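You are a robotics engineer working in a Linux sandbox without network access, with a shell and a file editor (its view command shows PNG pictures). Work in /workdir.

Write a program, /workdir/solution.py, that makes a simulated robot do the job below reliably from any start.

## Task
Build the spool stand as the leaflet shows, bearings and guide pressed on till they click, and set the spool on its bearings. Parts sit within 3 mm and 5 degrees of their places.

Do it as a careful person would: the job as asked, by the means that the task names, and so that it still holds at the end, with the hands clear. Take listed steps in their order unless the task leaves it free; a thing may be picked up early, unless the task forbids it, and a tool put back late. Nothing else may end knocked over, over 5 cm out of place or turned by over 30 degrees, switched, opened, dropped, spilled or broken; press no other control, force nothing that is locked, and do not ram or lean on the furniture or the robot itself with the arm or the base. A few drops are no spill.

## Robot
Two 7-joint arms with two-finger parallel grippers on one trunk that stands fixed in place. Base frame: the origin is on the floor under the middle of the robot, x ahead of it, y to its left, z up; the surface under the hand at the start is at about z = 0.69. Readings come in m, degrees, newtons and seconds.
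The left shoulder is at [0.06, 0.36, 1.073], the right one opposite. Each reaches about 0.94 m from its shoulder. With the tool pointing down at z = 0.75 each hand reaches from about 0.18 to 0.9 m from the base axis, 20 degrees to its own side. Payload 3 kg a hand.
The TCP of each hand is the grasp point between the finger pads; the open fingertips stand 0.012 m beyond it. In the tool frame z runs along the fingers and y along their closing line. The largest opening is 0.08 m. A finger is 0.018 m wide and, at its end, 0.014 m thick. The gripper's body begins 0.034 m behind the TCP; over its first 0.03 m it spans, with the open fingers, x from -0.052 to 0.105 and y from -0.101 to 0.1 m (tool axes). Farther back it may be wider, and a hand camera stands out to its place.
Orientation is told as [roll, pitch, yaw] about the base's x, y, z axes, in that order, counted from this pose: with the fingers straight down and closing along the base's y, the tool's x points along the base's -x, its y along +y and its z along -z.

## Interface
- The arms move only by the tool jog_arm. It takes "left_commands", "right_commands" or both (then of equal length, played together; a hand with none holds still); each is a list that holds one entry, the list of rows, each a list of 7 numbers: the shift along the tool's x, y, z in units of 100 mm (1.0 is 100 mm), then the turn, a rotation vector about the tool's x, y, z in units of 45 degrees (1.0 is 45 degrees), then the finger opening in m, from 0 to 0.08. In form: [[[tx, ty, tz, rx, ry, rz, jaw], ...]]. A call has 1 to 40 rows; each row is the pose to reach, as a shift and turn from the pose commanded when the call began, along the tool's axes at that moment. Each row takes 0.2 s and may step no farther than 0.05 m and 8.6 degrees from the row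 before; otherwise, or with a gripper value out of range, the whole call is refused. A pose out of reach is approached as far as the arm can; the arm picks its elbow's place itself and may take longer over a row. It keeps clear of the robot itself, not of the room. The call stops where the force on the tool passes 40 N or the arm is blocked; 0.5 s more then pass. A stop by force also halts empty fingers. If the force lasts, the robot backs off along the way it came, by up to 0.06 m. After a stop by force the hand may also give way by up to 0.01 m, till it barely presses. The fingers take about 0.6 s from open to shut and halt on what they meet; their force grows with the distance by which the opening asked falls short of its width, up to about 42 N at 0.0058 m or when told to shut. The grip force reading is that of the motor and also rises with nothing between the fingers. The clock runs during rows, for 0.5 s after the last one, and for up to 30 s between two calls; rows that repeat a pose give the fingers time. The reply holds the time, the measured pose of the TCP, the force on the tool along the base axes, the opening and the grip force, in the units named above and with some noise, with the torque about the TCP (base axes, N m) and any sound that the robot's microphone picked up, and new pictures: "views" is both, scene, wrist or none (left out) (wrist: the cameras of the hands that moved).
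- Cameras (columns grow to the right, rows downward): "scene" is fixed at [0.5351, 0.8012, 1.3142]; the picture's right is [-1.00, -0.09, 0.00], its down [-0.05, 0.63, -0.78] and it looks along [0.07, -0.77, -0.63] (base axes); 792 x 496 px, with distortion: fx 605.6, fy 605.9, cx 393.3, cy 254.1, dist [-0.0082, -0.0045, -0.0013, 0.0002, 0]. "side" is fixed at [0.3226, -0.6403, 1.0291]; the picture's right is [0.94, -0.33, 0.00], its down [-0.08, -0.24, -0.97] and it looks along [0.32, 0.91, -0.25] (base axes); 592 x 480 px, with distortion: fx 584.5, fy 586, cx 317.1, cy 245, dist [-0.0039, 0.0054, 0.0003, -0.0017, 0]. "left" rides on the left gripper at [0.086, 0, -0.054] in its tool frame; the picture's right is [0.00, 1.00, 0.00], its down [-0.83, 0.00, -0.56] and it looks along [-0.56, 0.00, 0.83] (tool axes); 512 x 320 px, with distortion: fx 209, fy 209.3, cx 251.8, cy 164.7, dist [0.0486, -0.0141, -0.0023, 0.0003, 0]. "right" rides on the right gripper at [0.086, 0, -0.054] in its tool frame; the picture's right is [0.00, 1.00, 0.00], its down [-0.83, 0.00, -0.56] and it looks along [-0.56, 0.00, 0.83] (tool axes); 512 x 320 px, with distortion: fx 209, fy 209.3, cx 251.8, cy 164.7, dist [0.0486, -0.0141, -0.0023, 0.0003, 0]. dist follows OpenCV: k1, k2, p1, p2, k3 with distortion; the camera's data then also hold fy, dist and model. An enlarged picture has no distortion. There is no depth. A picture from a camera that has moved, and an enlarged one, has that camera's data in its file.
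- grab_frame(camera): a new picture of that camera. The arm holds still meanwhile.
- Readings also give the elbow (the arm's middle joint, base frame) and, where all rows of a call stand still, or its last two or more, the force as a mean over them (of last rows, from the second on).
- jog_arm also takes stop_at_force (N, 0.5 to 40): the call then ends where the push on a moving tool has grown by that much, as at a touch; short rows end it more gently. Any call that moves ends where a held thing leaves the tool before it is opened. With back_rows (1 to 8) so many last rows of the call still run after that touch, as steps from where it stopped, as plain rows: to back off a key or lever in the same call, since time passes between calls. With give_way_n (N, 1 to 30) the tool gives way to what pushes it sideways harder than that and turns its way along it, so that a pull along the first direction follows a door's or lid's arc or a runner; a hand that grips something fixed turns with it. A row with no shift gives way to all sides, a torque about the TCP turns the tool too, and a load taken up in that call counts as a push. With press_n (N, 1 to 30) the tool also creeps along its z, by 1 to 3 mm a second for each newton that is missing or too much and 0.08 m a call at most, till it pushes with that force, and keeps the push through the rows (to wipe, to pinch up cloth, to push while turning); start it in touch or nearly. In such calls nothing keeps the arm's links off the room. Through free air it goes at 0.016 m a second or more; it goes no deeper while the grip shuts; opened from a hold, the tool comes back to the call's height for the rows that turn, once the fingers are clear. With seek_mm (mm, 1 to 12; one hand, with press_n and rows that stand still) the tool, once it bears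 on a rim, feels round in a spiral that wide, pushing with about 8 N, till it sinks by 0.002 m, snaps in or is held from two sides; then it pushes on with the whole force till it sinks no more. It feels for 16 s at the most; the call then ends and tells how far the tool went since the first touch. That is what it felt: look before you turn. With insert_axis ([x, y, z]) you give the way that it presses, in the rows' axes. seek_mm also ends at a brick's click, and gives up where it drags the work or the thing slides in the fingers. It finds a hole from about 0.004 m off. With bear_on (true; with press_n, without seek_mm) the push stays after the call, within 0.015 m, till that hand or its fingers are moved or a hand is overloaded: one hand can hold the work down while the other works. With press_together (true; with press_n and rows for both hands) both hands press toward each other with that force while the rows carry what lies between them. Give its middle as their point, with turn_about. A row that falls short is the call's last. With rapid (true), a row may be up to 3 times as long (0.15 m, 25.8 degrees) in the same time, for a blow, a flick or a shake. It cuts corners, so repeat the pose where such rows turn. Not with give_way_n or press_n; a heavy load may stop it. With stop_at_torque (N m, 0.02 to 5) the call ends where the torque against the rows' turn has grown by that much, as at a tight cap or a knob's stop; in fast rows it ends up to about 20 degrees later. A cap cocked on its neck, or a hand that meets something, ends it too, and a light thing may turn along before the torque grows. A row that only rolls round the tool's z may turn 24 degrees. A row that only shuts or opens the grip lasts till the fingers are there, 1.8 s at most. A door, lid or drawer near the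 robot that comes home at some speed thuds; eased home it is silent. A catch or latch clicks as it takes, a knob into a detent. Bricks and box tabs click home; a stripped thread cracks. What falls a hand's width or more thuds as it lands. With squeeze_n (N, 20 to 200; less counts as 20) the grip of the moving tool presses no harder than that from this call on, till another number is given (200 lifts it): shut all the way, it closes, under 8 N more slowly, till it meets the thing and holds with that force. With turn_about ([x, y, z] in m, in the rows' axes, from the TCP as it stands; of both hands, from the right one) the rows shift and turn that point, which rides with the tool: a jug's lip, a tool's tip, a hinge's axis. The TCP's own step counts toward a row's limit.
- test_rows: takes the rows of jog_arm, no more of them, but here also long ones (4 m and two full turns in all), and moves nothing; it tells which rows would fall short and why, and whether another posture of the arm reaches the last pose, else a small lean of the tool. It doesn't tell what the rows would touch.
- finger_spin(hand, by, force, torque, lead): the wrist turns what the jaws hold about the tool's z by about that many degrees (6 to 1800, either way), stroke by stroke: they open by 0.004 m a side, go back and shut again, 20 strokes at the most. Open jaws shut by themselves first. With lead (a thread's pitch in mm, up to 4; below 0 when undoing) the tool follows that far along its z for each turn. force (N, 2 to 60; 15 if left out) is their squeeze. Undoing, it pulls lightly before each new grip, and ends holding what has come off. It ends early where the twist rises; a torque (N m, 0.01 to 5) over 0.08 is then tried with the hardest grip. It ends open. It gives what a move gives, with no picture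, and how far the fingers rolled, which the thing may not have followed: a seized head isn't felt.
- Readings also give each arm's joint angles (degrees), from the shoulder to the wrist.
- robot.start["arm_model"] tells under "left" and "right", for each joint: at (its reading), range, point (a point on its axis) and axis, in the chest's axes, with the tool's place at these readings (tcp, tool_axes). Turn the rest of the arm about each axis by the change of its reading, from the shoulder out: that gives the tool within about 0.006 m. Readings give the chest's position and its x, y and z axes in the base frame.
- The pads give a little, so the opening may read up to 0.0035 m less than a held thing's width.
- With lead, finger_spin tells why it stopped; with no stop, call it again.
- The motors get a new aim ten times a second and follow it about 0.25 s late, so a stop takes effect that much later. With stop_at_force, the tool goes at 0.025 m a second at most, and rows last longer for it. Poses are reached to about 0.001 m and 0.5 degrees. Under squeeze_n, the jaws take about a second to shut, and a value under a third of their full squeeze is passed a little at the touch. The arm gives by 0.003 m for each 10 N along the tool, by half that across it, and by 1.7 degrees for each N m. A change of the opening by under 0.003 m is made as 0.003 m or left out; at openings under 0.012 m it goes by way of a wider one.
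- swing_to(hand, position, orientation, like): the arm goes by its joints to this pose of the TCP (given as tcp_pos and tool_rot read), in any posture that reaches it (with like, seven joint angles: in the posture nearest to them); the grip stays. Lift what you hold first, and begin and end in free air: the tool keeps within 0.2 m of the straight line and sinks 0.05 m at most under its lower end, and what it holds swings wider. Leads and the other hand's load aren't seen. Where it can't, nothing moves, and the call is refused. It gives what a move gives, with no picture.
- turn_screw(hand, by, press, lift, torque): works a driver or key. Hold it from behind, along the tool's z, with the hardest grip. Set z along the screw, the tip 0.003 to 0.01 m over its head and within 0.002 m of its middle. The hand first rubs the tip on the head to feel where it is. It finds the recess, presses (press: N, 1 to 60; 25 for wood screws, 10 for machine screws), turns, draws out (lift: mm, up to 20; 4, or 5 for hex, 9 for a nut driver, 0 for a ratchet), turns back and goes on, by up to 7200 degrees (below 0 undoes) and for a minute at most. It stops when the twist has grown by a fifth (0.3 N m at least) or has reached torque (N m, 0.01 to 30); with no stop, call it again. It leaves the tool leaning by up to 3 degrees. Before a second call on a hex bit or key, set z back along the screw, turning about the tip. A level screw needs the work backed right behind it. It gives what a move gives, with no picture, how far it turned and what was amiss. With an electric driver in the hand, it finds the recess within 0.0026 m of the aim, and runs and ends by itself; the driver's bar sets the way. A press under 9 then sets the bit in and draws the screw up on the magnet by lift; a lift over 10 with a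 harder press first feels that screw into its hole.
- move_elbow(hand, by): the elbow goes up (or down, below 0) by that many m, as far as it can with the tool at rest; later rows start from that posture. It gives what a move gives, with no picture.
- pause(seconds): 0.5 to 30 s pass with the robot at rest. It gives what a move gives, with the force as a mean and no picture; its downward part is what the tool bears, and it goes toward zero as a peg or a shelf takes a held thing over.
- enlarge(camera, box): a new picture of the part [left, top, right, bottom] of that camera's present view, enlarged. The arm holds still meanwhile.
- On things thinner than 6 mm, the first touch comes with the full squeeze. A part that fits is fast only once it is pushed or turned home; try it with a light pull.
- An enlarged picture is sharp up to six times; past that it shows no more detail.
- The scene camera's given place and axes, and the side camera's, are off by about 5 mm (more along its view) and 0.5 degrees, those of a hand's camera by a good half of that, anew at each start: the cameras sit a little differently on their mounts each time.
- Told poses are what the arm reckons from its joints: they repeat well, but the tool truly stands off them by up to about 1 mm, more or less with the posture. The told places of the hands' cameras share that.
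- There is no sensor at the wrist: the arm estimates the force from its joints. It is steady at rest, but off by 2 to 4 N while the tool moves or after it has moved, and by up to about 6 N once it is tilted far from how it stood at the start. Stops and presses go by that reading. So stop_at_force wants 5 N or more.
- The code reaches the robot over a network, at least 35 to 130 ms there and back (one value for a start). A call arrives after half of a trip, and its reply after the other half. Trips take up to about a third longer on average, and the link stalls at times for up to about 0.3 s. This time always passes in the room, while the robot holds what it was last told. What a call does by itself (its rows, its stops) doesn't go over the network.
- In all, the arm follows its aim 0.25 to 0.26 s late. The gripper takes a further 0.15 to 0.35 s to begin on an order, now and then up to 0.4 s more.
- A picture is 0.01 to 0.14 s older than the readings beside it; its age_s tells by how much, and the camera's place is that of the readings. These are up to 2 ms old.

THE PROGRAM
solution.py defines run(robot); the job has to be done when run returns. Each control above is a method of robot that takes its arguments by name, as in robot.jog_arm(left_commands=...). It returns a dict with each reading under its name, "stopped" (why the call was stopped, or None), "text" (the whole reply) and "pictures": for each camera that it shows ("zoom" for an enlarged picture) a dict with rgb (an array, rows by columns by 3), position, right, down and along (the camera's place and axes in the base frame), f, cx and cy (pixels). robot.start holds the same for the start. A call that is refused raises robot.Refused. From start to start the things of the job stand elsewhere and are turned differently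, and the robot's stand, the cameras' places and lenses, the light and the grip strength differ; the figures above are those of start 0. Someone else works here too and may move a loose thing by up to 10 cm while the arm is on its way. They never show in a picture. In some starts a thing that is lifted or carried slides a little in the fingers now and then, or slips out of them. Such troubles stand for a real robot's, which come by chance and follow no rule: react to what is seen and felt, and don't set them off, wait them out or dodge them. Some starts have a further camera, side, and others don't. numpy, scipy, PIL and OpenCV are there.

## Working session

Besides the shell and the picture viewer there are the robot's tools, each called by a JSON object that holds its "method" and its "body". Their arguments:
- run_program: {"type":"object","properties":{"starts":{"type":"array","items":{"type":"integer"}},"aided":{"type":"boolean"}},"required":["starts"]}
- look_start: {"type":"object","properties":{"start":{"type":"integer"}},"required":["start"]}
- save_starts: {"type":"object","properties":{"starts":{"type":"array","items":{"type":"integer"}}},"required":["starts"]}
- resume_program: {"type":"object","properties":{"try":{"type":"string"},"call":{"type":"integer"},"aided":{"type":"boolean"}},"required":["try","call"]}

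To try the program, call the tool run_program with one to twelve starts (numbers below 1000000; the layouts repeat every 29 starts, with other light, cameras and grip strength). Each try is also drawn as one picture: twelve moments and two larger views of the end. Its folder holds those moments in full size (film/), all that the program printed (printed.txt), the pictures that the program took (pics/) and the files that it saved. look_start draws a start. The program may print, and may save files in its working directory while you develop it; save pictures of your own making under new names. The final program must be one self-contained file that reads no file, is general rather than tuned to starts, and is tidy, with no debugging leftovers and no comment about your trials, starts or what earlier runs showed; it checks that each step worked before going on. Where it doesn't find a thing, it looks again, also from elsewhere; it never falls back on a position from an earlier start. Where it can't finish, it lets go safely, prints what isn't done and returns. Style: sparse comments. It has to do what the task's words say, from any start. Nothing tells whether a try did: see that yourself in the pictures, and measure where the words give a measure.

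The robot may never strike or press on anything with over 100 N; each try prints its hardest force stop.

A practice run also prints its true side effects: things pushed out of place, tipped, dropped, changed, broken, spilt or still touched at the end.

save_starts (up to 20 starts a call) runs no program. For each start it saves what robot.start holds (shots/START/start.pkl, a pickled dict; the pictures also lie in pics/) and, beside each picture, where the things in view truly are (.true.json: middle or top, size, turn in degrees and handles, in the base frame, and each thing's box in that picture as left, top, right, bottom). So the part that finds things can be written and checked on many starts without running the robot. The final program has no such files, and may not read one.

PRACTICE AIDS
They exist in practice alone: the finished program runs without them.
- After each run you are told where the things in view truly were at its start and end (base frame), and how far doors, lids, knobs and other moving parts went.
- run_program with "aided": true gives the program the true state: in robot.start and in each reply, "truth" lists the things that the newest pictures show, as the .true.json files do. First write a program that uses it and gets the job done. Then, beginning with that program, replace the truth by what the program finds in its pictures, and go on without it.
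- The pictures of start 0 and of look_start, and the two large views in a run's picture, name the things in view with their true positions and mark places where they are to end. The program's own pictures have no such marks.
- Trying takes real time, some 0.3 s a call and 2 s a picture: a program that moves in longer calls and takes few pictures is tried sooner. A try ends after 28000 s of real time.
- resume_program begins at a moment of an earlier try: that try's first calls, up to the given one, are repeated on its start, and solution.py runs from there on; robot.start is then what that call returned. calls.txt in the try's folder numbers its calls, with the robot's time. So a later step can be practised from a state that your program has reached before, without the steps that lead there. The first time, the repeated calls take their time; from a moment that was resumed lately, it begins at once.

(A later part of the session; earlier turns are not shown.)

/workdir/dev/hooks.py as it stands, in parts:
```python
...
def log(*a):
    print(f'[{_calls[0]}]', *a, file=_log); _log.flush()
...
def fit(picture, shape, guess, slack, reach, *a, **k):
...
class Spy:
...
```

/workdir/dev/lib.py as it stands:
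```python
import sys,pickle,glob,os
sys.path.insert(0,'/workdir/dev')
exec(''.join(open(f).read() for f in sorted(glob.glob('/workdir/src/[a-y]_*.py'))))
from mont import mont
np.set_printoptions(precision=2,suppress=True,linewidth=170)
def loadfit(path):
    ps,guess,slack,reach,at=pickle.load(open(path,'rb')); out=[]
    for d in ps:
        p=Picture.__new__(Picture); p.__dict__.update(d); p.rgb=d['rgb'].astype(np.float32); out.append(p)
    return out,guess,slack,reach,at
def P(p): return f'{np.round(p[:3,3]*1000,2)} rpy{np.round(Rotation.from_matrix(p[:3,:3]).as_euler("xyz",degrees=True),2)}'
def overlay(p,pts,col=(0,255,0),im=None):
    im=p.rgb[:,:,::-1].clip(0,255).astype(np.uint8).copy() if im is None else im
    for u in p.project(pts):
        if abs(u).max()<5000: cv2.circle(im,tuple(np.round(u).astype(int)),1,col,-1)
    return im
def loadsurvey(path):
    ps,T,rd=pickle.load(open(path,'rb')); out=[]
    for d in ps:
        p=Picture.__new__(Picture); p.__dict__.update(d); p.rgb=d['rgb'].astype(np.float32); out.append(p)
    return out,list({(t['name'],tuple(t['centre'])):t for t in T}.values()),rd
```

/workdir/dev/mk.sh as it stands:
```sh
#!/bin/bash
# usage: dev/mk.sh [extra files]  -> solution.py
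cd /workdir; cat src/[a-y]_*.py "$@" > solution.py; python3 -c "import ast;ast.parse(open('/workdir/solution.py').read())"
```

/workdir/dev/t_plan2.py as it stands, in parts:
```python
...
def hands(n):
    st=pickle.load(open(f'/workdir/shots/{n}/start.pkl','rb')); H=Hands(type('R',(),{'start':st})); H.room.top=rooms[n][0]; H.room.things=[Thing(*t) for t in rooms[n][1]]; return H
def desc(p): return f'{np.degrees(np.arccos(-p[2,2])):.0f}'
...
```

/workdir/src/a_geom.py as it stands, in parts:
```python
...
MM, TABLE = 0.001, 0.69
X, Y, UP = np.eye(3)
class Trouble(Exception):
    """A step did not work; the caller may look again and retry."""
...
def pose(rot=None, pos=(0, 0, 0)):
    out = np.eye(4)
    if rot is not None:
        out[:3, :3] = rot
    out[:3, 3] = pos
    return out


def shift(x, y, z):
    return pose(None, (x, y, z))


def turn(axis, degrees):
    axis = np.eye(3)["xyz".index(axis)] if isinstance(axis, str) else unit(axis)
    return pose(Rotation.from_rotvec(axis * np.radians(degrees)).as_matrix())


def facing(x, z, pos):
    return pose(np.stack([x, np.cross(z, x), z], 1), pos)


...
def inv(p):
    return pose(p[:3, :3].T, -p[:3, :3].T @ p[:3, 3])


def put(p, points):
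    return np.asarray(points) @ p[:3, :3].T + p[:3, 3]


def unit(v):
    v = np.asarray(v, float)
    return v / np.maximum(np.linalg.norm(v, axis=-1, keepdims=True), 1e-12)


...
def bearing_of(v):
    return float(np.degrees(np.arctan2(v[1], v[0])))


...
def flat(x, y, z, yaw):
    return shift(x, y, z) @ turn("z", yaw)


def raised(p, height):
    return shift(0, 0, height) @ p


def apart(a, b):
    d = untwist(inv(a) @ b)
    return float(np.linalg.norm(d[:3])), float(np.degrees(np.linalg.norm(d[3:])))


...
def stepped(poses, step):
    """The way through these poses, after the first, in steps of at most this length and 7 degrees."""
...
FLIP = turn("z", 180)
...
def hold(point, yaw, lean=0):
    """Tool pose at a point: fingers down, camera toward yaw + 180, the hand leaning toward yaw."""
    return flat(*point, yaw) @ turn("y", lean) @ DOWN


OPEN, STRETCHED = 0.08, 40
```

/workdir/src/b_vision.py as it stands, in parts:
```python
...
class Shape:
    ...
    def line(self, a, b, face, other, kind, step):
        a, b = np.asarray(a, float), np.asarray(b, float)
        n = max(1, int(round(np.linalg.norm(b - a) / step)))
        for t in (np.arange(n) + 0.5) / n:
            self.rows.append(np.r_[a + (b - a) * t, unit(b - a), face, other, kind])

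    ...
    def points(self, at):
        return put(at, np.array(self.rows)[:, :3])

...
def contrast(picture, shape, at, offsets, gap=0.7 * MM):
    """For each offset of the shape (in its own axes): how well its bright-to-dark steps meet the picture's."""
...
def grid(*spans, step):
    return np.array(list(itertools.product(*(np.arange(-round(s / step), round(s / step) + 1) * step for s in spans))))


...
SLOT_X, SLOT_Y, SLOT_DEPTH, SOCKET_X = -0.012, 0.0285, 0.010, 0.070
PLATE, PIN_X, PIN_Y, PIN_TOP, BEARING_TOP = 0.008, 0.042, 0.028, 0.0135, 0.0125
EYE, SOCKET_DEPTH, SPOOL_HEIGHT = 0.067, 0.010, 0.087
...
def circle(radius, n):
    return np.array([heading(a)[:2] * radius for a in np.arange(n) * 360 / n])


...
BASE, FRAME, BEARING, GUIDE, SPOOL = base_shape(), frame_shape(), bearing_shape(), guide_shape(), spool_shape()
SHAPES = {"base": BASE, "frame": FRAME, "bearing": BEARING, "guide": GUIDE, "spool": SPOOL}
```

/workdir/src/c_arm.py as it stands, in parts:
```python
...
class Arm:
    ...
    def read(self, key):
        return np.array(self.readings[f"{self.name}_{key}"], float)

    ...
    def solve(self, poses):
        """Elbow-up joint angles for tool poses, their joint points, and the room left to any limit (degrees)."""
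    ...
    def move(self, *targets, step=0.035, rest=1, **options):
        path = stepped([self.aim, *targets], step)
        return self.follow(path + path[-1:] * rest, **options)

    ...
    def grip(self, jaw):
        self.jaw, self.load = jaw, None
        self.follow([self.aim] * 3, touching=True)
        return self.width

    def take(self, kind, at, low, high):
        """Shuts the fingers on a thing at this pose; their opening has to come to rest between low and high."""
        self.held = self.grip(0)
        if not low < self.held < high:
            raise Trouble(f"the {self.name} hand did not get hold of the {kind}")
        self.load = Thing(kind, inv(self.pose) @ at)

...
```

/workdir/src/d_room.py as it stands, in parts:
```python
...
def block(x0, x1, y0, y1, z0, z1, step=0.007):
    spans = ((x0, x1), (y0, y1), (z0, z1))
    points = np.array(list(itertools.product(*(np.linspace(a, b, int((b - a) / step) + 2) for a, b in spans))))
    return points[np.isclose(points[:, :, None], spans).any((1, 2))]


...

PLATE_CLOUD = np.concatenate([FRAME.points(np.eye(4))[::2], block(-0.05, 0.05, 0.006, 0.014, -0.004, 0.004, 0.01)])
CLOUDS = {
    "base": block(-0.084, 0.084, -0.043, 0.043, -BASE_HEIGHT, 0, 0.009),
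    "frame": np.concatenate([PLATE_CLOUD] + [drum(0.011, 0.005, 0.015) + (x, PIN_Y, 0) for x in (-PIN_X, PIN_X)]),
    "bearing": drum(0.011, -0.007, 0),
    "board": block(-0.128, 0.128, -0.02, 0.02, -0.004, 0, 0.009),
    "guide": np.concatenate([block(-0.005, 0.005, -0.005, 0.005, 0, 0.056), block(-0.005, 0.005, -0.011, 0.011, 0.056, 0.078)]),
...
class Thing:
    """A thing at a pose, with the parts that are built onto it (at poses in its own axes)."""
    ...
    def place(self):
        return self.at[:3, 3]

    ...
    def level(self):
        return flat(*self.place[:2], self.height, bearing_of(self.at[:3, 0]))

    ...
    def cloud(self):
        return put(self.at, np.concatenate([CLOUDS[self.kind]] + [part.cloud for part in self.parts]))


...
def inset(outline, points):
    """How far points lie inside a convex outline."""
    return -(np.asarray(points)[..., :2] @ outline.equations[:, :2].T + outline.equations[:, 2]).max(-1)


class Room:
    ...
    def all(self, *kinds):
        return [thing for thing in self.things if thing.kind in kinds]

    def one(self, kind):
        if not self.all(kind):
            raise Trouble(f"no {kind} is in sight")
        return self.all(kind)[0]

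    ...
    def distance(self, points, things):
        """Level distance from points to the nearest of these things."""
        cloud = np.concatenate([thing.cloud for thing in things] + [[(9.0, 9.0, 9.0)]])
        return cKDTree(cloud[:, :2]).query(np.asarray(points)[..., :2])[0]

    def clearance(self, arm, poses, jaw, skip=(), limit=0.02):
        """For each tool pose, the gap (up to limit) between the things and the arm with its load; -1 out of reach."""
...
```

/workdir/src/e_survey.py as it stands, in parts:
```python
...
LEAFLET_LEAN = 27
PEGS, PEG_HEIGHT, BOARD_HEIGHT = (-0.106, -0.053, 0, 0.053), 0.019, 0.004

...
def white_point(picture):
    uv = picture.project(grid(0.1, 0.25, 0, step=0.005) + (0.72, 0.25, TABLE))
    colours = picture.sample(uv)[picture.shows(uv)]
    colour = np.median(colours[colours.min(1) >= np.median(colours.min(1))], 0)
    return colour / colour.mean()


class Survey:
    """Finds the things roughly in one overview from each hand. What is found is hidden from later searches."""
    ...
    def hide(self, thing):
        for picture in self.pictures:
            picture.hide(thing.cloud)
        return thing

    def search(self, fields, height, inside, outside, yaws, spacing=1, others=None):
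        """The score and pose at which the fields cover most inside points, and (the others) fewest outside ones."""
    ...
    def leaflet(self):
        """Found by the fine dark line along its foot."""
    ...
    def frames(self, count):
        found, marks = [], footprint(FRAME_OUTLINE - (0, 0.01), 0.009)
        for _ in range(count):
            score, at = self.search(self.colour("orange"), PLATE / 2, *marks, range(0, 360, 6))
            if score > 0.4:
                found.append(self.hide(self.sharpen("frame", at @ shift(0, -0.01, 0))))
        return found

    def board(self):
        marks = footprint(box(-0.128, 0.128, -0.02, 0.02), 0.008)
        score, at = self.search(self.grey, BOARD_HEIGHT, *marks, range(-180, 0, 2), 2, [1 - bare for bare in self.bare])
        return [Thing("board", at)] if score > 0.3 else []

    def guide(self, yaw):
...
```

View /workdir/pics/a.png

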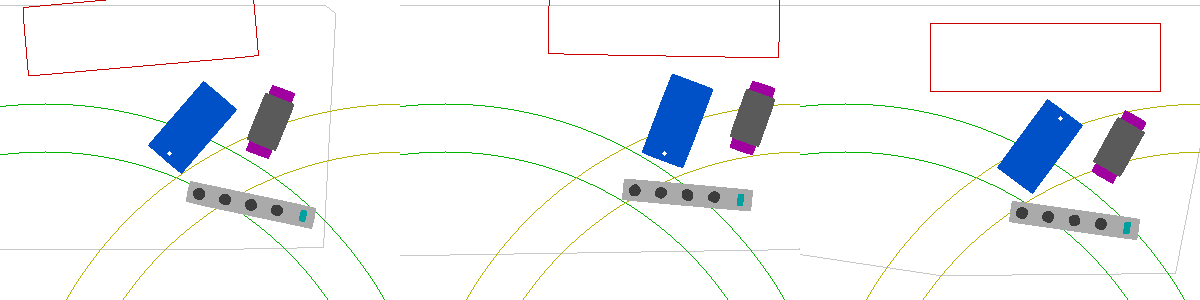

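```bash
cd /workdir; cp src/g_push.py dev/old_push.py; cat > src/g_push.py <<'E'


# ---------------------------------------------------------------- towing the base, which is too wide to grip

HOOK_POINTS = (-0.069, -0.026, -0.017, -0.008, 0, 0.008, 0.017, 0.026, 0.045)


def hooks(x, side):
    """Tool poses, in the base's axes, that dip a corner of one open finger into a slot; the most upright first."""
    tools, tips = [], np.array([(a, b, 0.012) for a in (-0.009, 0.009) for b in (-OPEN / 2 - 0.014, OPEN / 2 + 0.014)])
    for along, across, yaw in itertools.product((10, -10, 25, -25, 40, -40), (27, 40), (0, 90, 180, 270)):
        if along * x > -0.1:
            tool = turn("y", along) @ turn("x", -side * across) @ hold((0, 0, 0), yaw)
            corner = min(put(tool, tips), key=lambda p: p[2])
            tools.append(shift(*(x, side * (SLOT_Y + MM), 0) - corner) @ tool)
    return tools


def plan_tow(room, arms, goals):
    """The straight tow, in line with its middle, that takes the base nearest to a goal: arm, hook and shift."""
    base, goals, tows = room.one("base"), cKDTree(goals[:, :2]), []
    outline, others = base.cloud[::3, :2], cKDTree(np.concatenate([t.cloud[:, :2] for t in room.things if t is not base]))
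    least = min(0.012, others.query(outline)[0].min() - MM)
    for x, side in itertools.product(HOOK_POINTS, (-1, 1)):
        ray = np.outer(np.arange(36) * 0.01, base.level[:3, :3] @ unit((x, side * SLOT_Y, 0)))
        free = (others.query(ray[:, None, :2] + outline)[0].min(1) > least) & (inset(room.top, base.place + ray) > 0.07)
        ray = ray[np.logical_and.accumulate(free)]
        left_over = goals.query((base.place + ray)[:, :2])[0].clip(0.007)
        if len(ray) < 2 or left_over.argmin() < 2:
            continue
        ray = ray[:left_over.argmin() + 1]
        for arm in arms:
            tools = hooks(x, side)
            entry = room.clearance(arm, [raised(base.level @ t, h) for t in tools for h in (0, 0.04)], OPEN, [base])
            for tool in [t for t, gap in zip(tools, entry.reshape(-1, 2).min(1)) if gap > 0.006][:8]:
                gaps = room.clearance(arm, [shift(*end) @ base.level @ tool for end in ray], OPEN, [base])
                end = np.logical_and.accumulate(gaps > 0.005).sum() - 1
                tilt = np.arccos(-tool[2, 2])
                tows.append((left_over[end] + 0.02 * tilt + 0.1 * abs(x) + 0.002 * end / 10, end, (arm, tool, ray[end])))
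    tows = [tow for tow in tows if tow[1] > 1]
    if not tows:
        raise Trouble("there is no way to tow the base within reach")
    return min(tows, key=lambda tow: tow[0])[2]
E
cat > dev/t_slide.py <<'E'
from t_plan2 import *
import t_plan2,lib
mode=sys.argv[1]
for n in map(int,sys.argv[2:]):
    H=hands(n); room=H.room; L=H.left; out=[]
    for f in room.all('frame'): room.things.remove(f)
    spots=grid(0.3,0.5,0,step=0.01)+(0.7,0.3,TABLE); spots=spots[(inset(room.top,spots)>0.1)&(np.linalg.norm((spots-L.shoulder)[:,:2],axis=1)<0.69)]
    goals=spots[(room.distance(spots,room.all('spool','leaflet','guide'))>0.17)&(room.distance(spots,room.all('board'))>0.13)]
    base=room.one('base'); t0=time.time()
    try:
        for k in range(8):
            if np.linalg.norm((goals-base.place)[:,:2],axis=1).min()<0.02: break
            a,tool,d=plan_tow(room,[L,H.right] if 'r' in mode else [L],goals); base.at=shift(*d)@base.at
            out.append(f'{a.name[0]}{np.linalg.norm(d)*100:.0f}@{desc(tool)}/{bearing_of(base.at[:3,:3].T@d):.0f}')
    except Trouble: out.append('NOPUSH')
    print(n,*out,f'{time.time()-t0:.0f}s {base.place[:2]}',flush=True)
E
cd dev; (python3 t_slide.py l $(seq 0 14) > /tmp/a.txt &  python3 t_slide.py l $(seq 15 28) > /tmp/b.txt; wait); cat /tmp/a.txt /tmp/b.txt
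```

```text
0 0s [0.71 0.13]
1 l10@29/59 1s [0.71 0.13]
2 l21@29/32 l4@29/-32 1s [0.68 0.12]
3 l15@29/32 1s [0.68 0.08]
4 l19@29/-32 l3@29/74 2s [0.74 0.25]
5 l31@29/-32 l3@29/90 2s [0.74 0.46]
6 l16@29/-74 1s [0.64 0.17]
7 l35@36/158 l4@29/-90 2s [0.74 0.33]
8 l19@29/-32 1s [0.74 0.25]
9 l7@29/106 1s [0.68 0.19]
10 l11@29/90 2s [0.72 0.16]
11 l14@36/-158 l18@29/158 l3@29/-90 3s [0.72 0.39]
12 l15@29/32 1s [0.73 0.17]
13 l23@29/-90 1s [0.67 0.12]
14 l22@29/-121 1s [0.72 0.15]
15 l35@54/-74 l17@29/59 1s [0.71 0.14]
16 l24@29/59 l10@29/106 2s [0.71 0.36]
17 l31@29/132 0s [0.72 0.28]
18 l18@29/-106 1s [0.74 0.26]
19 l18@29/32 1s [0.68 0.31]
20 l6@29/90 1s [0.67 0.08]
21 l14@29/-158 1s [0.64 0.2 ]
22 l8@29/32 l12@29/-32 l4@29/90 2s [0.72 0.18]
23 l6@29/-48 1s [0.74 0.2 ]
24 l35@29/-158 l2@29/-90 2s [0.74 0.45]
25 l8@29/59 1s [0.7 0.1]
26 l27@29/-158 1s [0.75 0.28]
27 l11@29/-132 1s [0.7  0.17]
28 l17@29/48 1s [0.68 0.23]
```

```bash
cd /workdir; python3 - <<'E'
import re
p='src/e_survey.py'; s=open(p).read()
s=s.replace("PEGS, PEG_HEIGHT, BOARD_HEIGHT = (-0.106, -0.053, 0, 0.053), 0.019, 0.004","BOARD_HEIGHT, BEARING_HEIGHT, ON_PEG = 0.004, 0.007, 0.015")
s=s.replace('''        return [Thing("board", at)] if score > 0.3 else []
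''','''        return [self.hide(Thing("board", at))] if score > 0.3 else []
''') if False else s
s+='''
    def specks(self):
        """Small things alone on the table, which may be bearings."""
        found, fields = [], [1 - bare for bare in self.bare]
        inside, outside = (np.c_[circle(radius, 12), np.zeros(12)] for radius in (0.006, 0.021))
        for _ in range(3):
            score, at = self.search(fields, BEARING_HEIGHT, inside, outside, [0])
            if score > 0.55 and inset(self.top, at[:3, 3]) > 0.012:
                found.append(self.hide(Thing("bearing", at)))
        return found
'''
open(p,'w').write(s)
p='src/d_room.py'; s=open(p).read()
s=s.replace('''    "board": block(-0.128, 0.128, -0.02, 0.02, -0.004, 0, 0.009),''','''    "board": np.concatenate([block(-0.128, 0.128, -0.02, 0.02, -0.004, 0, 0.009), [(x, 0, 0.014) for x in PEGS]]),''')
s=s.replace('PLATE_CLOUD = ','PEGS = (-0.106, -0.053, 0, 0.053, 0.106)\nPLATE_CLOUD = ')
open(p,'w').write(s)
E
cat > src/f_hands.py <<'E'


# ---------------------------------------------------------------- looking, reaching, picking, pressing

AGREEMENT = {"base": 0.35, "frame": 0.45, "bearing": 0.5, "guide": 0.3, "spool": 0.3}


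def round_grasps(middle, depth):
    """Grasps from all round on an upright cylinder, whose middle comes this far beyond the TCP."""
    return [hold(middle, yaw, lean) @ shift(0, 0, -depth) for lean in (0, 7, -7, 14, -14, 22, 30) for yaw in range(0, 360, 15)]


def spot_bearing(picture, at, spans, step=0.7 * MM):
    """Where within these spans of a pose the picture shows a bearing, if it does."""
    offsets = grid(*spans, step=step)
    score = contrast(picture, BEARING, at, offsets)
    return at @ shift(*offsets[score.argmax()]) if score.max() > 0.55 else None


class Missing(Trouble):
    """A close look did not show a thing where it was expected."""


class Hands:
    def __init__(self, robot):
        readings = dict(robot.start)
        self.arms = self.left, self.right = Arm(robot, "left", readings), Arm(robot, "right", readings)
        self.room = Room()

    def costs(self, arm, poses, jaw, skip=(), least=0.003):
        """Low for tool poses that are good to come down on: clear, well within reach and upright."""
        poses = np.array(poses)
        gaps = self.room.clearance(arm, [raised(p, h) for h in (0, 0.025, 0.05) for p in poses], jaw, skip)
        gaps = gaps.reshape(3, -1).min(0)
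        q, _, room = arm.solve(poses)
        cost = (np.degrees(np.arccos((-poses[:, 2, 2]).clip(-1, 1))) + 0.02 * abs(q[:, 6] - arm.read("joint angles")[6])
                + 1.2 * (18 - room).clip(0) + 3000 * (0.013 - gaps).clip(0))
        return np.where(gaps < least, np.inf, cost)

    def best(self, arm, poses, jaw, skip=()):
        costs = self.costs(arm, poses, jaw, skip)
        if np.isinf(costs.min()):
            raise Trouble(f"the {arm.name} hand has no room there")
        return int(costs.argmin())

    def travel(self, arm, target, jaw=None):
        """To the target, crossing at the lowest height at which the hand and its load clear everything."""
        widest = max(arm.width, jaw or 0)
        below = 0.012 if arm.load is None else max(0.012, -min(put(p, arm.load.cloud)[:, 2].min() - p[2, 3] for p in (arm.aim, target)))
        for height in np.arange(TABLE + 0.032 + below, 1.12, 0.015):
            route = arm.route(target, height)
            if self.room.clearance(arm, [route[0], *stepped(route[:-1], 0.015)], widest).min() > 0.011:
                if jaw is not None and jaw != arm.jaw:
                    arm.move(route[0], rest=0, touching=True)
                    arm.jaw = jaw
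                arm.move(*route, rest=2)
                return
        raise Trouble(f"the {arm.name} arm finds no clear way")

    def photo(self, arm, points=None, margin=0):
        picture = arm.photo(points, margin)
        for holder in self.arms:
            if holder.load:
                picture.hide(put(holder.pose, holder.load.cloud))
        return picture

    def see(self, arm, thing, reach=0.012):
        """Corrects the pose of a resting thing from a close picture, and returns the picture."""
        shape, at = SHAPES[thing.kind], thing.level
        picture = self.photo(arm, shape.points(at), reach + 0.004)
        hidden = picture.hidden.copy()
        for part in thing.parts:
            picture.hide(put(at, part.cloud))
        if thing.kind == "bearing":
            at, reach = spot_bearing(picture, at, (reach, reach, 0)), 0.0015
        share = 0
        if at is not None:
            at, share = fit(picture, shape, at, (reach / 2, reach / 2, MM, 0.4, 0.4, 4 * (thing.kind != "bearing")), reach)
        if share < AGREEMENT[thing.kind]:
            raise Missing(f"the {thing.kind} is not where it was")
        thing.at, picture.hidden = at, hidden
        return picture

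    def see_load(self, arm):
        """Corrects the pose of what the hand holds. The pads keep it square to their closing line."""
        load, shape = arm.load, SHAPES[arm.load.kind]
        picture = arm.photo(shape.points(arm.pose @ load.at), 0.012)
        if load.kind == "bearing":
            load.at = load.at @ turn("z", bearing_of(load.at[1, :3]))
        at, across = picture.hand @ load.at, abs(load.at[1, :3])
        slack, reach = np.r_[0.003 - 0.002 * across, 1 + 2.5 * across], 0.007
        if load.kind == "bearing":
            at, reach = spot_bearing(picture, at, (0.001, 0.004, 0.004)), 0.0015
            slack[5] = 0
        share = 0
        if at is not None:
            at, share = fit(picture, shape, at, slack, reach)
        if share < AGREEMENT[load.kind]:
            raise Trouble(f"the {load.kind} does not sit as it should in the {arm.name} hand")
        load.at = inv(picture.hand) @ at

    def lower(self, arm, target, force=10, step=0.004):
        """Goes down until it touches. Returns how far above the target the hand ends."""
        arm.move(target, step=step, stop_at_force=force)
        return arm.pose[2, 3] - target[2, 3]

    def pick(self, arm, thing, grasps, jaw, widths, beside=()):
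        """Takes a thing by the best of these grasps (in the thing's axes) and lifts it."""
        grasp = grasps[self.best(arm, [thing.level @ g for g in grasps], jaw, [thing, *beside])]
        hover = thing.cloud[:, 2].max() + 0.03 - (thing.level @ grasp)[2, 3]
        self.travel(arm, raised(thing.level @ grasp, hover), jaw)
        self.see(arm, thing)
        arm.move(raised(thing.level @ grasp, hover - 0.008))
        if self.lower(arm, thing.level @ grasp) > 0.0025:
            raise Trouble(f"the fingers touched something on their way to the {thing.kind}")
        arm.take(thing.kind, thing.level, *widths)
        self.room.things.remove(thing)
        arm.move(raised(arm.aim, 0.03), step=0.006)

    def hand_over(self, giver, taker, grasp, jaw, widths, release):
        self.see_load(giver)
        kind, at = giver.load.kind, giver.pose @ giver.load.at
        ready = at @ grasp @ shift(0, 0, -0.09)
        if apart(taker.aim, ready)[0] > 0.05:
            self.travel(taker, ready, jaw)
        taker.jaw = jaw
        taker.move(ready, at @ grasp @ shift(0, 0, -0.04), rest=2)
        taker.move(at @ grasp, step=0.005, stop_at_force=10)
        taker.take(kind, at, *widths)
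        giver.grip(release)
        giver.move(giver.aim @ shift(0, 0, -0.09), step=0.02)

    def let_go(self, arm, jaw, rise=0.03):
        arm.grip(jaw)
        arm.move(raised(arm.aim, rise), step=0.01)

    def set_down(self, arm, places):
        """Puts the load at the best of these poses."""
        jaw, tools = min(arm.width + 0.016, OPEN), [at @ inv(arm.load.at) for at in places]
        k = self.best(arm, [raised(tool, 0.004) for tool in tools], jaw)
        self.travel(arm, raised(tools[k], 0.02))
        self.lower(arm, raised(tools[k], -0.005), 7, 0.003)
        self.room.things.append(Thing(arm.load.kind, places[k]))
        self.let_go(arm, jaw)

    def push_down(self, tool, force):
        """Pushes the left hand down to a pose with this force. Returns how far above it the hand stays."""
        beyond = 0.004 + force * 0.0004
        return self.lower(self.left, raised(tool, -beyond), force, MM) - beyond

    def press(self, top, yaws, jaw, force, thing):
        """Presses on a point of a thing with the fingertips."""
        arm, tools = self.left, [hold(top + UP * 0.012, yaw) for yaw in yaws]
        tool = tools[self.best(arm, tools, jaw, [thing])]
        self.travel(arm, raised(tool, 0.03), jaw)
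        arm.move(raised(tool, 0.011), step=0.005)
        left_over = self.push_down(tool, force)
        arm.move(raised(tool, 0.03), step=0.01)
        return left_over
E
cat > src/h_job.py <<'E'


# ---------------------------------------------------------------- the job

REST = {"left": hold((0.45, 0.5, 1.0), 0), "right": hold((0.42, -0.48, 1.02), 0)}
OVERVIEW = {"left": np.array([0.52, 0.24, 1.06]), "right": np.array([0.52, -0.12, 1.06])}
OTHER_VIEWS = ((0, 0, 0), (0, 0.08, 0), (0.04, -0.06, -0.02), (-0.03, 0.16, 0.02))
SPOTS = grid(0.25, 0.5, 0, step=0.01) + (0.65, 0.3, TABLE)
PINS = [np.array([x, PIN_Y, 0]) for x in (-PIN_X, PIN_X)]
FRAME_FOOT = facing(X, Y, (0, 0, 0))
FRAME_MEETING, SPOOL_MEETING = hold((0.70, 0.24, 0.84), 260, -45), flat(0.66, 0.08, 0.9, 90)
TRIES = 6


def frame_grasps(s):
    """The three holds that stand a lying frame up: by its waist's edges, by one end, and by its faces from above."""
    return (facing(-s * X, -UP, (0, 0.010, 0.0095)), facing(Y, -s * X, (s * 0.05, 0.004, 0)),
            facing(-s * X, -Y, (-s * 0.016, 0.0205, 0)))


def spool_grasp(lean):
    return turn("y", lean / 2) @ hold((0, 0, 0.054), 0, lean / 2)


class Job(Hands):
    def __init__(self, robot):
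        super().__init__(robot)
        self.built, self.views = [], itertools.cycle(OTHER_VIEWS)

    @property
    def base(self):
        return self.room.one("base")

    def calibrate(self):
        for arm in self.arms:
            arm.move(hold(OVERVIEW[arm.name] + (0.04, 0, -0.02), 0, 15), rest=2)
            arm.calibrate()

    def look_round(self):
        room, offset, pictures = self.room, next(self.views), []
        for arm in self.arms:
            self.travel(arm, hold(OVERVIEW[arm.name] + offset, 0), None if arm.load else OPEN)
        for arm in self.arms:
            pictures.append(self.photo(arm))
            white = white_point(pictures[-1])
            pictures[-1].rgb, arm.white = (pictures[-1].rgb / white).astype(np.float32), arm.white * white
        survey, away = Survey(pictures), [t.kind for t in self.built + [arm.load for arm in self.arms if arm.load]]
        if room.top is None or survey.top.volume > room.top.volume:
            room.top = survey.top
        things = (room.all("cradle") if "spool" in away else survey.spool()) + survey.leaflet()
        for base in survey.base():
            self.orient(base)
            base.parts = self.built
            things.append(survey.hide(base))
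        things += survey.frames(2 - away.count("frame"))
        boards = survey.board()
        if "guide" not in away:
            things += survey.guide(bearing_of(boards[0].at[:3, 0]) if boards else -90)
        for board in boards:
            pegs = [board.at @ shift(x, 0, ON_PEG) for x in PEGS]
            things += [Thing("bearing", at) for at in pegs if room.distance(at[:3, 3], things) > 0.02] + [survey.hide(board)]
        room.things = things + survey.specks()
        self.travel(self.right, REST["right"])

    def orient(self, base):
        """Tells the base's two ends apart."""
        picture, fits = self.photo(self.left, BASE.points(base.at), 0.015), []
        for at in (base.level, base.level @ FLIP):
            fits.append(fit(picture, BASE, at, (0.005, 0.005, 0, 0, 0, 3), 0.008))
        base.at = max(fits, key=lambda f: f[1])[0]

    def shortfall(self, spots, edge, reach, *keep_off):
        """By how much spots lack the room from the table's edge, the nearness and the distances from things."""
        lack = (edge - inset(self.room.top, spots)).clip(0)
        lack += (np.linalg.norm((spots - self.left.shoulder)[:, :2], axis=1) - reach).clip(0)
        return lack + sum((far - self.room.distance(spots, things)).clip(0) for far, things in keep_off)

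    def workplaces(self):
        spots = SPOTS[SPOTS[:, 1] < 0.33]
        lack = self.shortfall(spots, 0.11, 0.68, (0.19, self.room.all("spool", "leaflet", "guide")), (0.14, self.room.all("board")))
        return spots[lack < lack.min() + 0.003]

    def park(self, frame):
        """Moves a frame that is in the base's way, or hard to get at, to a free spot."""
        arm, base, goals = self.left, self.base, self.workplaces()
        goal = goals[np.linalg.norm(goals - base.place, axis=1).argmin()]
        way = [Thing("base", shift(*(goal - base.place) * t) @ base.at) for t in np.linspace(0, 1, 6)]
        waists = [frame_grasps(s)[0] for s in (-1, 1)]
        if (self.room.distance(frame.cloud, way).min() > 0.06
                and self.costs(arm, [frame.level @ g for g in waists], 0.036, [frame]).max() < 12):
            return
        self.pick(arm, frame, [g for pin in PINS for g in round_grasps(pin + UP * 0.0095, 0.0085)], 0.036, (0.004, 0.025))
        lack = self.shortfall(SPOTS, 0.095, 0.68, (0.19, way), (0.13, self.room.things))
        spot = SPOTS[(lack + 0.01 * np.linalg.norm(SPOTS - goal, axis=1)).argmin()]
        places = [flat(*spot[:2], frame.height, yaw) @ shift(0, -0.025, 0) for yaw in range(0, 360, 15)]
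        self.set_down(arm, [at for at in places if arm.solve([at @ g for g in waists])[2].min() > 22] or places)

    def place_base(self):
        arm = self.left
        for frame in sorted(self.room.all("frame"), key=lambda frame: -frame.place[1]):
            self.park(frame)
        for _ in range(6):
            base, goals = self.base, self.workplaces()
            if np.linalg.norm((goals - base.place)[:, :2], axis=1).min() < 0.025:
                return
            _, hook, way = plan_tow(self.room, [arm], goals)
            self.travel(arm, raised(base.level @ hook, 0.025), OPEN)
            self.see(arm, base)
            arm.move(raised(base.level @ hook, 0.004), step=0.008)
            if self.lower(arm, raised(base.level @ hook, -0.007), 6, MM) > 0.006:
                raise Trouble("the finger missed the base's slot")
            arm.move(shift(*way) @ arm.aim, step=0.005, stop_at_force=18)
            arm.move(raised(arm.aim, 0.03), step=0.01)
            self.look_round()
        raise Trouble("the base does not come within reach")

    def bearing_gaps(self, frame):
        """For each pin, how far its bearing stands off its seat; None where there is none."""
        arm, tools = self.left, [raised(frame.level @ frame_grasps(s)[0], 0.05) for s in (-1, 1)]
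        self.travel(arm, tools[self.best(arm, tools, OPEN)], OPEN)
        picture, gaps = self.see(arm, frame), []
        for pin in PINS:
            at = spot_bearing(picture, frame.at @ shift(*pin + UP * (BEARING_TOP + 0.003)), (0.0004, 0.0004, 0.005), 0.4 * MM)
            gaps.append(None if at is None else (inv(frame.at) @ at)[2, 3] - BEARING_TOP)
        return gaps

    def fetch_bearing(self):
        for bearing in sorted(self.room.all("bearing"), key=lambda b: (b.height, -b.place[1])):
            try:
                depth = max(0.008, TABLE + 0.0168 - bearing.height)
                return self.pick(self.left, bearing, round_grasps(-0.0035 * UP, depth), 0.04, (0.017, 0.024), self.room.all("board"))
            except Missing:
                self.room.things.remove(bearing)
        raise Trouble("no loose bearing is in sight")

    def set_bearing(self, frame, pin):
        arm = self.left

        def tool(yaw):
            return frame.level @ flat(*pin + UP * (PIN_TOP + BEARING_HEIGHT), yaw) @ inv(arm.load.at)

        self.see_load(arm)
        yaw = 30 * self.best(arm, [tool(yaw) for yaw in range(0, 360, 30)], 0.034, [frame])
        self.travel(arm, raised(tool(yaw), 0.01))
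        for _ in range(3):
            self.see_load(arm)
            self.see(arm, frame)
            arm.move(raised(tool(yaw), 0.002), step=0.003)
            if self.lower(arm, raised(tool(yaw), -0.006), 8, MM) < 0.0045:
                return self.let_go(arm, 0.034, 0.015)
            arm.move(raised(tool(yaw), 0.01), step=0.004)
        raise Trouble("the bearing does not go onto its pin")

    def fit_bearings(self, frame):
        for _ in range(3):
            gaps = self.bearing_gaps(frame)
            if all(gap is not None and gap < 0.0012 for gap in gaps):
                return
            for pin, gap in zip(PINS, gaps):
                if gap is None:
                    self.fetch_bearing()
                    self.set_bearing(frame, pin)
                if gap is None or gap >= 0.0012:
                    self.press(put(frame.level, pin + UP * BEARING_TOP), range(0, 360, 30), 0.012, 34, frame)
        raise Trouble("the bearings do not go home")

    def insert(self, hole, foot, corner, pitch, force):
        """Corner first: it dips into the hole, is drawn into the hole's corner, and the part is stood up there."""
        arm, sign = self.left, np.sign(corner)

        def tool(dx, dy, z, roll, tip):
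            tilt = turn("x", -sign[1] * roll) @ turn("y", sign[0] * tip)
            at = shift(*corner + np.array([sign[0] * dx, sign[1] * dy, z]) * MM) @ tilt @ shift(*-corner)
            return self.base.level @ hole @ at @ inv(arm.load.at @ foot)

        self.travel(arm, tool(0, 0, 16, 0, 0))
        self.see_load(arm)
        self.see(arm, self.base)
        arm.move(tool(-2.5, -2.5, 5, 12, pitch), step=0.004, rest=2)
        over = 2.4 if pitch < 12 else 1.5
        arm.move(tool(-2.5, -2.5, -1.2, 12, pitch), tool(over, 1.5, -2.2, 12, pitch), step=MM, touching=True, rest=0)
        stand = [tool(over, 1.5, -2.2 - 2.3 * t, 12 * (1 - t), pitch * (1 - t * (pitch >= 12))) for t in np.linspace(0, 1, 7)]
        if pitch < 12:
            stand += [tool(over, 1.2, -4.5 - 1.5 * t, 0, pitch * (1 - t)) for t in np.linspace(0, 1, 7)]
        arm.move(*stand, touching=True, rest=0)
        return tool(over - 0.4, 1.0, 0, 0, 0)

    def build_side(self, side):
        left, right = self.arms
        hole = flat(SLOT_X, side * SLOT_Y, 0, 90 - 90 * side)
        frame = max(self.room.all("frame"), key=lambda frame: -frame.place[1])
        self.fit_bearings(frame)
        seat = self.base.level @ hole @ inv(FRAME_FOOT)
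        s = min((-1, 1), key=lambda s: self.costs(left, [raised(seat @ frame_grasps(s)[2], 0.005)], 0.03, [self.base])[0])
        waist, end, faces = frame_grasps(s)
        self.pick(left, frame, [waist], 0.036, (0.015, 0.024))
        self.travel(left, FRAME_MEETING)
        self.hand_over(left, right, end, 0.03, (0.004, 0.011), 0.036)
        right.move(FRAME_MEETING @ inv(faces) @ inv(right.load.at), rest=2)
        self.hand_over(right, left, faces, 0.03, (0.004, 0.011), 0.03)
        self.travel(right, REST["right"])
        level = self.insert(hole, FRAME_FOOT, np.array([-s * 0.06, 0.004, 0]), 4, 10)
        if self.lower(left, raised(level, -0.008), 8, MM) > 0.0035:
            raise Trouble("the frame does not go into its slot")
        self.let_go(left, 0.022, 0.045)
        self.built.append(Thing("frame", raised(hole, -SLOT_DEPTH) @ inv(FRAME_FOOT)))
        self.see(left, self.base)
        yaw = bearing_of(self.base.at[:3, 0])
        self.press(put(self.base.level @ hole, UP * (0.02 - SLOT_DEPTH)), (yaw, yaw + 180), 0, 15, self.base)

    def plant_guide(self):
        arm, guide = self.left, self.room.one("guide")
        self.pick(arm, guide, [hold((0, 0, 0.062), yaw, lean) for yaw in (90, -90) for lean in range(-20, 41, 5)], 0.034, (0.006, 0.013))
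        holes = [flat(SOCKET_X, 0, 0, yaw) for yaw in (0, 180)]
        hole = holes[self.best(arm, [self.base.level @ hole @ inv(arm.load.at) for hole in holes], 0.03, [self.base])]
        toward = inv(self.base.level @ hole)[:3, :3] @ (arm.shoulder - self.base.place)
        level = self.insert(hole, np.eye(4), np.sign(toward) * (0.005, 0.005, 0), 12, 10)
        arm.sounds = ""
        left_over = self.push_down(raised(level, -SOCKET_DEPTH), 34)
        print("guide", left_over, arm.sounds)
        self.let_go(arm, 0.03, 0.04)
        self.built.append(Thing("guide", raised(hole, -SOCKET_DEPTH)))

    def load_spool(self):
        left, right = self.arms
        spool, widths = self.room.one("spool"), (0.04, 0.05)
        grasps = [spool_grasp(lean) @ flip for lean in range(-50, 51, 5) for flip in (np.eye(4), FLIP)]
        if self.costs(left, [spool.level @ g for g in grasps], OPEN, [spool]).min() < 60:
            self.pick(left, spool, grasps, OPEN, widths)
        else:
            self.travel(left, REST["left"])
            self.pick(right, spool, grasps, OPEN, widths)
            tool = SPOOL_MEETING @ turn("y", -50) @ spool_grasp(0)
            self.travel(right, tool)
            at = right.pose @ right.load.at
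            wanted = pose(SPOOL_MEETING[:3, :3], at[:3, 3]) @ turn("y", 50) @ spool_grasp(0) @ FLIP
            self.hand_over(right, left, inv(at) @ wanted, OPEN, widths, OPEN)
            self.travel(right, REST["right"])
        seats = [flat(SLOT_X, 0, SPOOL_HEIGHT, yaw) @ turn("y", roll) for yaw in (0, 180) for roll in range(-180, 180, 10)]
        seat = seats[self.best(left, [self.base.level @ at @ inv(left.load.at) for at in seats], OPEN, [self.base])]

        def tool(dy, dz):
            return self.base.level @ shift(0, dy, dz) @ seat @ inv(left.load.at)

        self.travel(left, tool(0.09, 0.05))
        self.see(left, self.base)
        self.see_load(left)
        left.move(tool(0, 0.05), tool(0, 0.03), step=0.015)
        print("spool", self.lower(left, tool(0, -0.005), 8, 0.002) - 0.005)
        self.let_go(left, OPEN, 0.06)

    def work(self):
        self.calibrate()
        self.look_round()
        self.place_base()
        self.build_side(1)
        self.build_side(-1)
        self.plant_guide()
        self.load_spool()
        self.travel(self.left, REST["left"])
E
cat > dev/x_run.py <<'E'

def run(robot):
    robot=Spy(robot)
    Job(robot).work()
E
python3 - <<'E'
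p='/workdir/dev/hooks.py'; s=open(p).read()
s+='''
def _traced(cls, name):
    f = getattr(cls, name)
    def g(self, *a, **k):
        log('>>', name, *[getattr(x, 'kind', getattr(x, 'name', '')) or (x if isinstance(x, (int, float)) else '') for x in a])
        try: r = f(self, *a, **k)
        except Trouble as e: log('!!', name, e); raise
        if name == 'look_round': log('ROOM', *[f'{t.kind}{np.round(t.place[:2]*1000).astype(int)}{bearing_of(t.at[:3,0]):.0f}' for t in self.room.things])
        if name in ('bearing_gaps', 'press', 'lower'): log('<<', name, [x if x is None else round(float(x) * 1000, 2) for x in (r if isinstance(r, list) else [r])])
        return r
    setattr(cls, name, g)
for _name in 'look_round park place_base bearing_gaps fetch_bearing set_bearing insert build_side plant_guide load_spool press lower pick hand_over set_down see_load recover'.split():
    if hasattr(Job, _name): _traced(Job, _name)
'''
open(p,'w').write(s)
E
dev/mk.sh dev/hooks.py dev/x_run.py
```

```text
(no output)
```

{"method": "run_program", "body": {"starts": [1]}}

```text
start 1: the program crashed; ended at 34 s after 19 calls; force stops 0; side effects: none; picture: runs/020_start1/film.png
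truly, at the start (base frame, m): stand base middle [0.752, 0.034, 0.698], turned 53.0 degrees; side frame middle [0.581, 0.32, 0.699], turned 69.0 degrees; side frame middle [0.739, 0.278, 0.699], turned 94.0 degrees; sample spool middle [0.763, -0.164, 0.766], turned -19.0 degrees; ball bearing middle [0.555, 0.164, 0.705], turned -86.0 degrees; ball bearing middle [0.558, 0.111, 0.705], turned -86.0 degrees; ball bearing middle [0.561, 0.058, 0.705], turned -86.0 degrees; ball bearing middle [0.565, 0.005, 0.705], turned -86.0 degrees; filament guide middle [0.568, -0.048, 0.733], turned -86.0 degrees; spool cradle middle [0.763, -0.164, 0.698], turned -19.0 degrees; peg board middle [0.561, 0.058, 0.699], turned -86.0 degrees
truly, at the end (base frame, m): stand base middle [0.752, 0.034, 0.698], turned 53.0 degrees; side frame middle [0.581, 0.32, 0.699], turned 69.0 degrees; side frame middle [0.729, 0.345, 0.699], turned 95.0 degrees; sample spool middle [0.763, -0.164, 0.766], turned -19.0 degrees; ball bearing middle [0.555, 0.164, 0.705], turned -86.0 degrees; ball bearing middle [0.558, 0.111, 0.705], turned -86.0 degrees; ball bearing middle [0.561, 0.058, 0.705], turned -86.0 degrees; ball bearing middle [0.565, 0.005, 0.705], turned -86.0 degrees; filament guide middle [0.568, -0.048, 0.733], turned -86.0 degrees; peg board middle [0.561, 0.058, 0.699], turned -86.0 degrees; leaflet middle [1.02, 0.033, 0.823], turned -85.0 degrees; spool cradle middle [0.763, -0.164, 0.698], turned -19.0 degrees
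Traceback (most recent call last):
  File "solution.py", line 1303, in run
    Job(robot).work()
    ~~~~~~~~~~~~~~~^^
  File "solution.py", line 1225, in work
    self.place_base()
    ~~~~~~~~~~~~~~~^^
  File "solution.py", line 1292, in g
    try: r = f(self, *a, **k)
             ~^^^^^^^^^^^^^^^
  File "solution.py", line 1071, in place_base
    self.park(frame)
    ~~~~~~~~~^^^^^^^
  File "solution.py", line 1292, in g
    try: r = f(self, *a, **k)
             ~^^^^^^^^^^^^^^^
  File "solution.py", line 1062, in park
    self.pick(arm, frame, [g for pin in PINS for g in round_grasps(pin + UP * 0.0095, 0.0085)], 0.036, (0.004, 0.025))
    ~~~~~~~~~^^^^^^^^^^^^^^^^^^^^^^^^^^^^^^^^^^^^^^^^^^^^^^^^^^^^^^^^^^^^^^^^^^^^^^^^^^^^^^^^^^^^^^^^^^^^^^^^^^^^^^^^^
  File "solution.py", line 1292, in g
    try: r = f(self, *a, **k)
             ~^^^^^^^^^^^^^^^
  File "solution.py", line 880, in pick
    self.see(arm, thing)
    ~~~~~~~~^^^^^^^^^^^^
  File "solution.py", line 848, in see
    raise Missing(f"the {thing.kind} is not where it was")
<run_path>.Missing: the frame is not where it was
```

```bash
cd /workdir; python3 - <<'E'
p='src/h_job.py'; s=open(p).read()
s=s.replace("self.built, self.views = [], itertools.cycle(OTHER_VIEWS)","self.built, self.views = {}, itertools.cycle(OTHER_VIEWS)")
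s=s.replace("[t.kind for t in self.built + [arm.load for arm in self.arms if arm.load]]","[part.kind for part in self.built.values()]")
s=s.replace('things = (room.all("cradle") if "spool" in away else survey.spool()) + survey.leaflet()','things = survey.spool() + survey.leaflet()')
s=s.replace("base.parts = self.built\n","base.parts = self.built.values()\n")
s=s.replace("self.travel(arm, hold(OVERVIEW[arm.name] + offset, 0), None if arm.load else OPEN)","self.travel(arm, hold(OVERVIEW[arm.name] + offset, 0), OPEN)")
a=s.index("    def build_side(self, side):"); b=s.index("    def plant_guide")
s=s[:a]+'''    def stand_frame(self, hole):
        left, right = self.arms
        self.place_base()
        if not self.room.all("frame"):
            raise Trouble("no loose frame is in sight")
        frame = min(self.room.all("frame"), key=lambda frame: frame.place[1])
        self.fit_bearings(frame)
        seat = self.base.level @ hole @ inv(FRAME_FOOT)
        s = min((-1, 1), key=lambda s: self.costs(left, [raised(seat @ frame_grasps(s)[2], 0.005)], 0.03, [self.base])[0])
        waist, end, faces = frame_grasps(s)
        self.pick(left, frame, [waist], 0.036, (0.015, 0.024))
        self.travel(left, FRAME_MEETING)
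        self.hand_over(left, right, end, 0.03, (0.004, 0.011), 0.036)
        right.move(FRAME_MEETING @ inv(faces) @ inv(right.load.at), rest=2)
        self.hand_over(right, left, faces, 0.03, (0.004, 0.011), 0.03)
        self.travel(right, REST["right"])
        level = self.insert(hole, FRAME_FOOT, np.array([-s * 0.06, 0.004, 0]), 4)
        if self.lower(left, raised(level, -0.008), 8, MM) > 0.0035:
            raise Trouble("the frame does not go into its slot")
        self.let_go(left, 0.022, 0.045)

    def build_side(self, side):
        hole = flat(SLOT_X, side * SLOT_Y, 0, 90 - 90 * side)
        if side not in self.built:
            self.stand_frame(hole)
            self.built[side] = Thing("frame", raised(hole, -SLOT_DEPTH) @ inv(FRAME_FOOT))
        self.see(self.left, self.base)
        yaw = bearing_of(self.base.at[:3, 0])
        left_over = self.press(put(self.base.level @ hole, UP * (0.02 - SLOT_DEPTH)), (yaw, yaw + 180), 0, 15, self.base)
        if abs(left_over) > 0.002:
            raise Trouble("the frame does not sit in its slot")

'''+s[b:]
s=s.replace("def insert(self, hole, foot, corner, pitch, force):","def insert(self, hole, foot, corner, pitch):").replace("(0.005, 0.005, 0), 12, 10)","(0.005, 0.005, 0), 12)")
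s=s.replace('self.built.append(Thing("guide", raised(hole, -SOCKET_DEPTH)))','self.built["guide"] = Thing("guide", raised(hole, -SOCKET_DEPTH))')
a=s.index("    def work(self):")
s=s[:a]+'''    def put_away(self, arm):
        """Sets down what the hand holds: the spool in its cradle, anything else on a free spot, as flat as it can."""
        load = arm.load
        if load.kind == "spool":
            cradle = raised(self.room.one("cradle").at, 0.076)
            return self.set_down(arm, [cradle @ turn("z", yaw) @ turn("y", roll) for yaw in (0, 180) for roll in range(0, 360, 10)])
        lack = self.shortfall(SPOTS, 0.1, 0.66, (0.12, self.room.things))
        spot = SPOTS[(lack + 0.1 * np.linalg.norm(SPOTS - arm.pose[:3, 3], axis=1)).argmin()]
        for tilt in [np.eye(4)] + [turn(axis, angle * sign) for angle in (35, 50) for axis in "xy" for sign in (1, -1)]:
            height = -put(tilt, CLOUDS[load.kind])[:, 2].min()
            places = [flat(*spot + UP * height, yaw) @ tilt for yaw in range(0, 360, 20)]
            if np.isfinite(self.costs(arm, [raised(at @ inv(load.at), 0.004) for at in places], arm.width + 0.016).min()):
                return self.set_down(arm, places)
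        raise Trouble(f"there is no room to set the {load.kind} down")

    def recover(self):
        for arm in self.arms:
            if arm.load:
                arm.move(raised(arm.aim, 0.02), step=0.005, touching=True)
            elif arm.aim[2, 3] < 0.95:
                arm.grip(min(OPEN, arm.width + 0.012))
                arm.move(arm.aim @ shift(0, 0, -0.06), step=0.015, touching=True)
        for arm in sorted(self.arms, key=lambda arm: bool(arm.load)):
            if arm.load:
                self.put_away(arm)
            elif arm is self.right:
                self.travel(arm, REST["right"])
        self.look_round()

    def work(self):
        steps = [("looking round", lambda: (self.calibrate(), self.look_round())),
                 ("the first frame", lambda: self.build_side(1)), ("the second frame", lambda: self.build_side(-1)),
                 ("the guide", self.plant_guide), ("the spool", self.load_spool)]
        for name, step in steps:
            for attempt in range(TRIES):
                try:
                    if attempt:
                        self.recover()
                    step()
                    break
                except Trouble as why:
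                    print(f"{name}: {why}")
                    if DEV_STOP(why): return
            else:
                return
        self.travel(self.left, REST["left"])
'''
open(p,'w').write(s)
E
cat > dev/x_run.py <<'E'

_tr=[0]
def DEV_STOP(why):
    _tr[0]+=1; return _tr[0]>2
def run(robot):
    robot=Spy(robot)
    Job(robot).work()
E
dev/mk.sh dev/hooks.py dev/x_run.py
```

```text
(no output)
```

{"method": "run_program", "body": {"starts": [1], "aided": true}}

```text
start 1: the program ran to its end; ended at 237 s after 115 calls; force stops 0; side effects: sp frame0 is still touched; picture: runs/021_start1/film.png
truly, at the start (base frame, m): stand base middle [0.752, 0.034, 0.698], turned 53.0 degrees; side frame middle [0.581, 0.32, 0.699], turned 69.0 degrees; side frame middle [0.739, 0.278, 0.699], turned 94.0 degrees; sample spool middle [0.763, -0.164, 0.766], turned -19.0 degrees; ball bearing middle [0.555, 0.164, 0.705], turned -86.0 degrees; ball bearing middle [0.558, 0.111, 0.705], turned -86.0 degrees; ball bearing middle [0.561, 0.058, 0.705], turned -86.0 degrees; ball bearing middle [0.565, 0.005, 0.705], turned -86.0 degrees; filament guide middle [0.568, -0.048, 0.733], turned -86.0 degrees; spool cradle middle [0.763, -0.164, 0.698], turned -19.0 degrees; peg board middle [0.561, 0.058, 0.699], turned -86.0 degrees
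truly, at the end (base frame, m): stand base middle [0.719, 0.216, 0.698], turned 64.0 degrees; side frame middle [0.694, 0.233, 0.895], turned -100.0 degrees; side frame middle [0.721, 0.46, 0.699], turned 105.0 degrees; sample spool middle [0.763, -0.164, 0.766], turned -19.0 degrees; ball bearing middle [0.695, 0.265, 0.867], turned 80.0 degrees; ball bearing middle [0.685, 0.206, 0.927], turned -98.0 degrees; ball bearing middle [0.561, 0.058, 0.705], turned -86.0 degrees; ball bearing middle [0.564, 0.005, 0.705], turned -86.0 degrees; filament guide middle [0.568, -0.047, 0.733], turned -86.0 degrees; peg board middle [0.56, 0.058, 0.699], turned -86.0 degrees; spool cradle middle [0.763, -0.164, 0.698], turned -19.0 degrees; leaflet middle [1.02, 0.033, 0.823], turned -85.0 degrees
the first frame: the right arm finds no clear way
the first frame: the right arm finds no clear way
the first frame: the right arm finds no clear way
```

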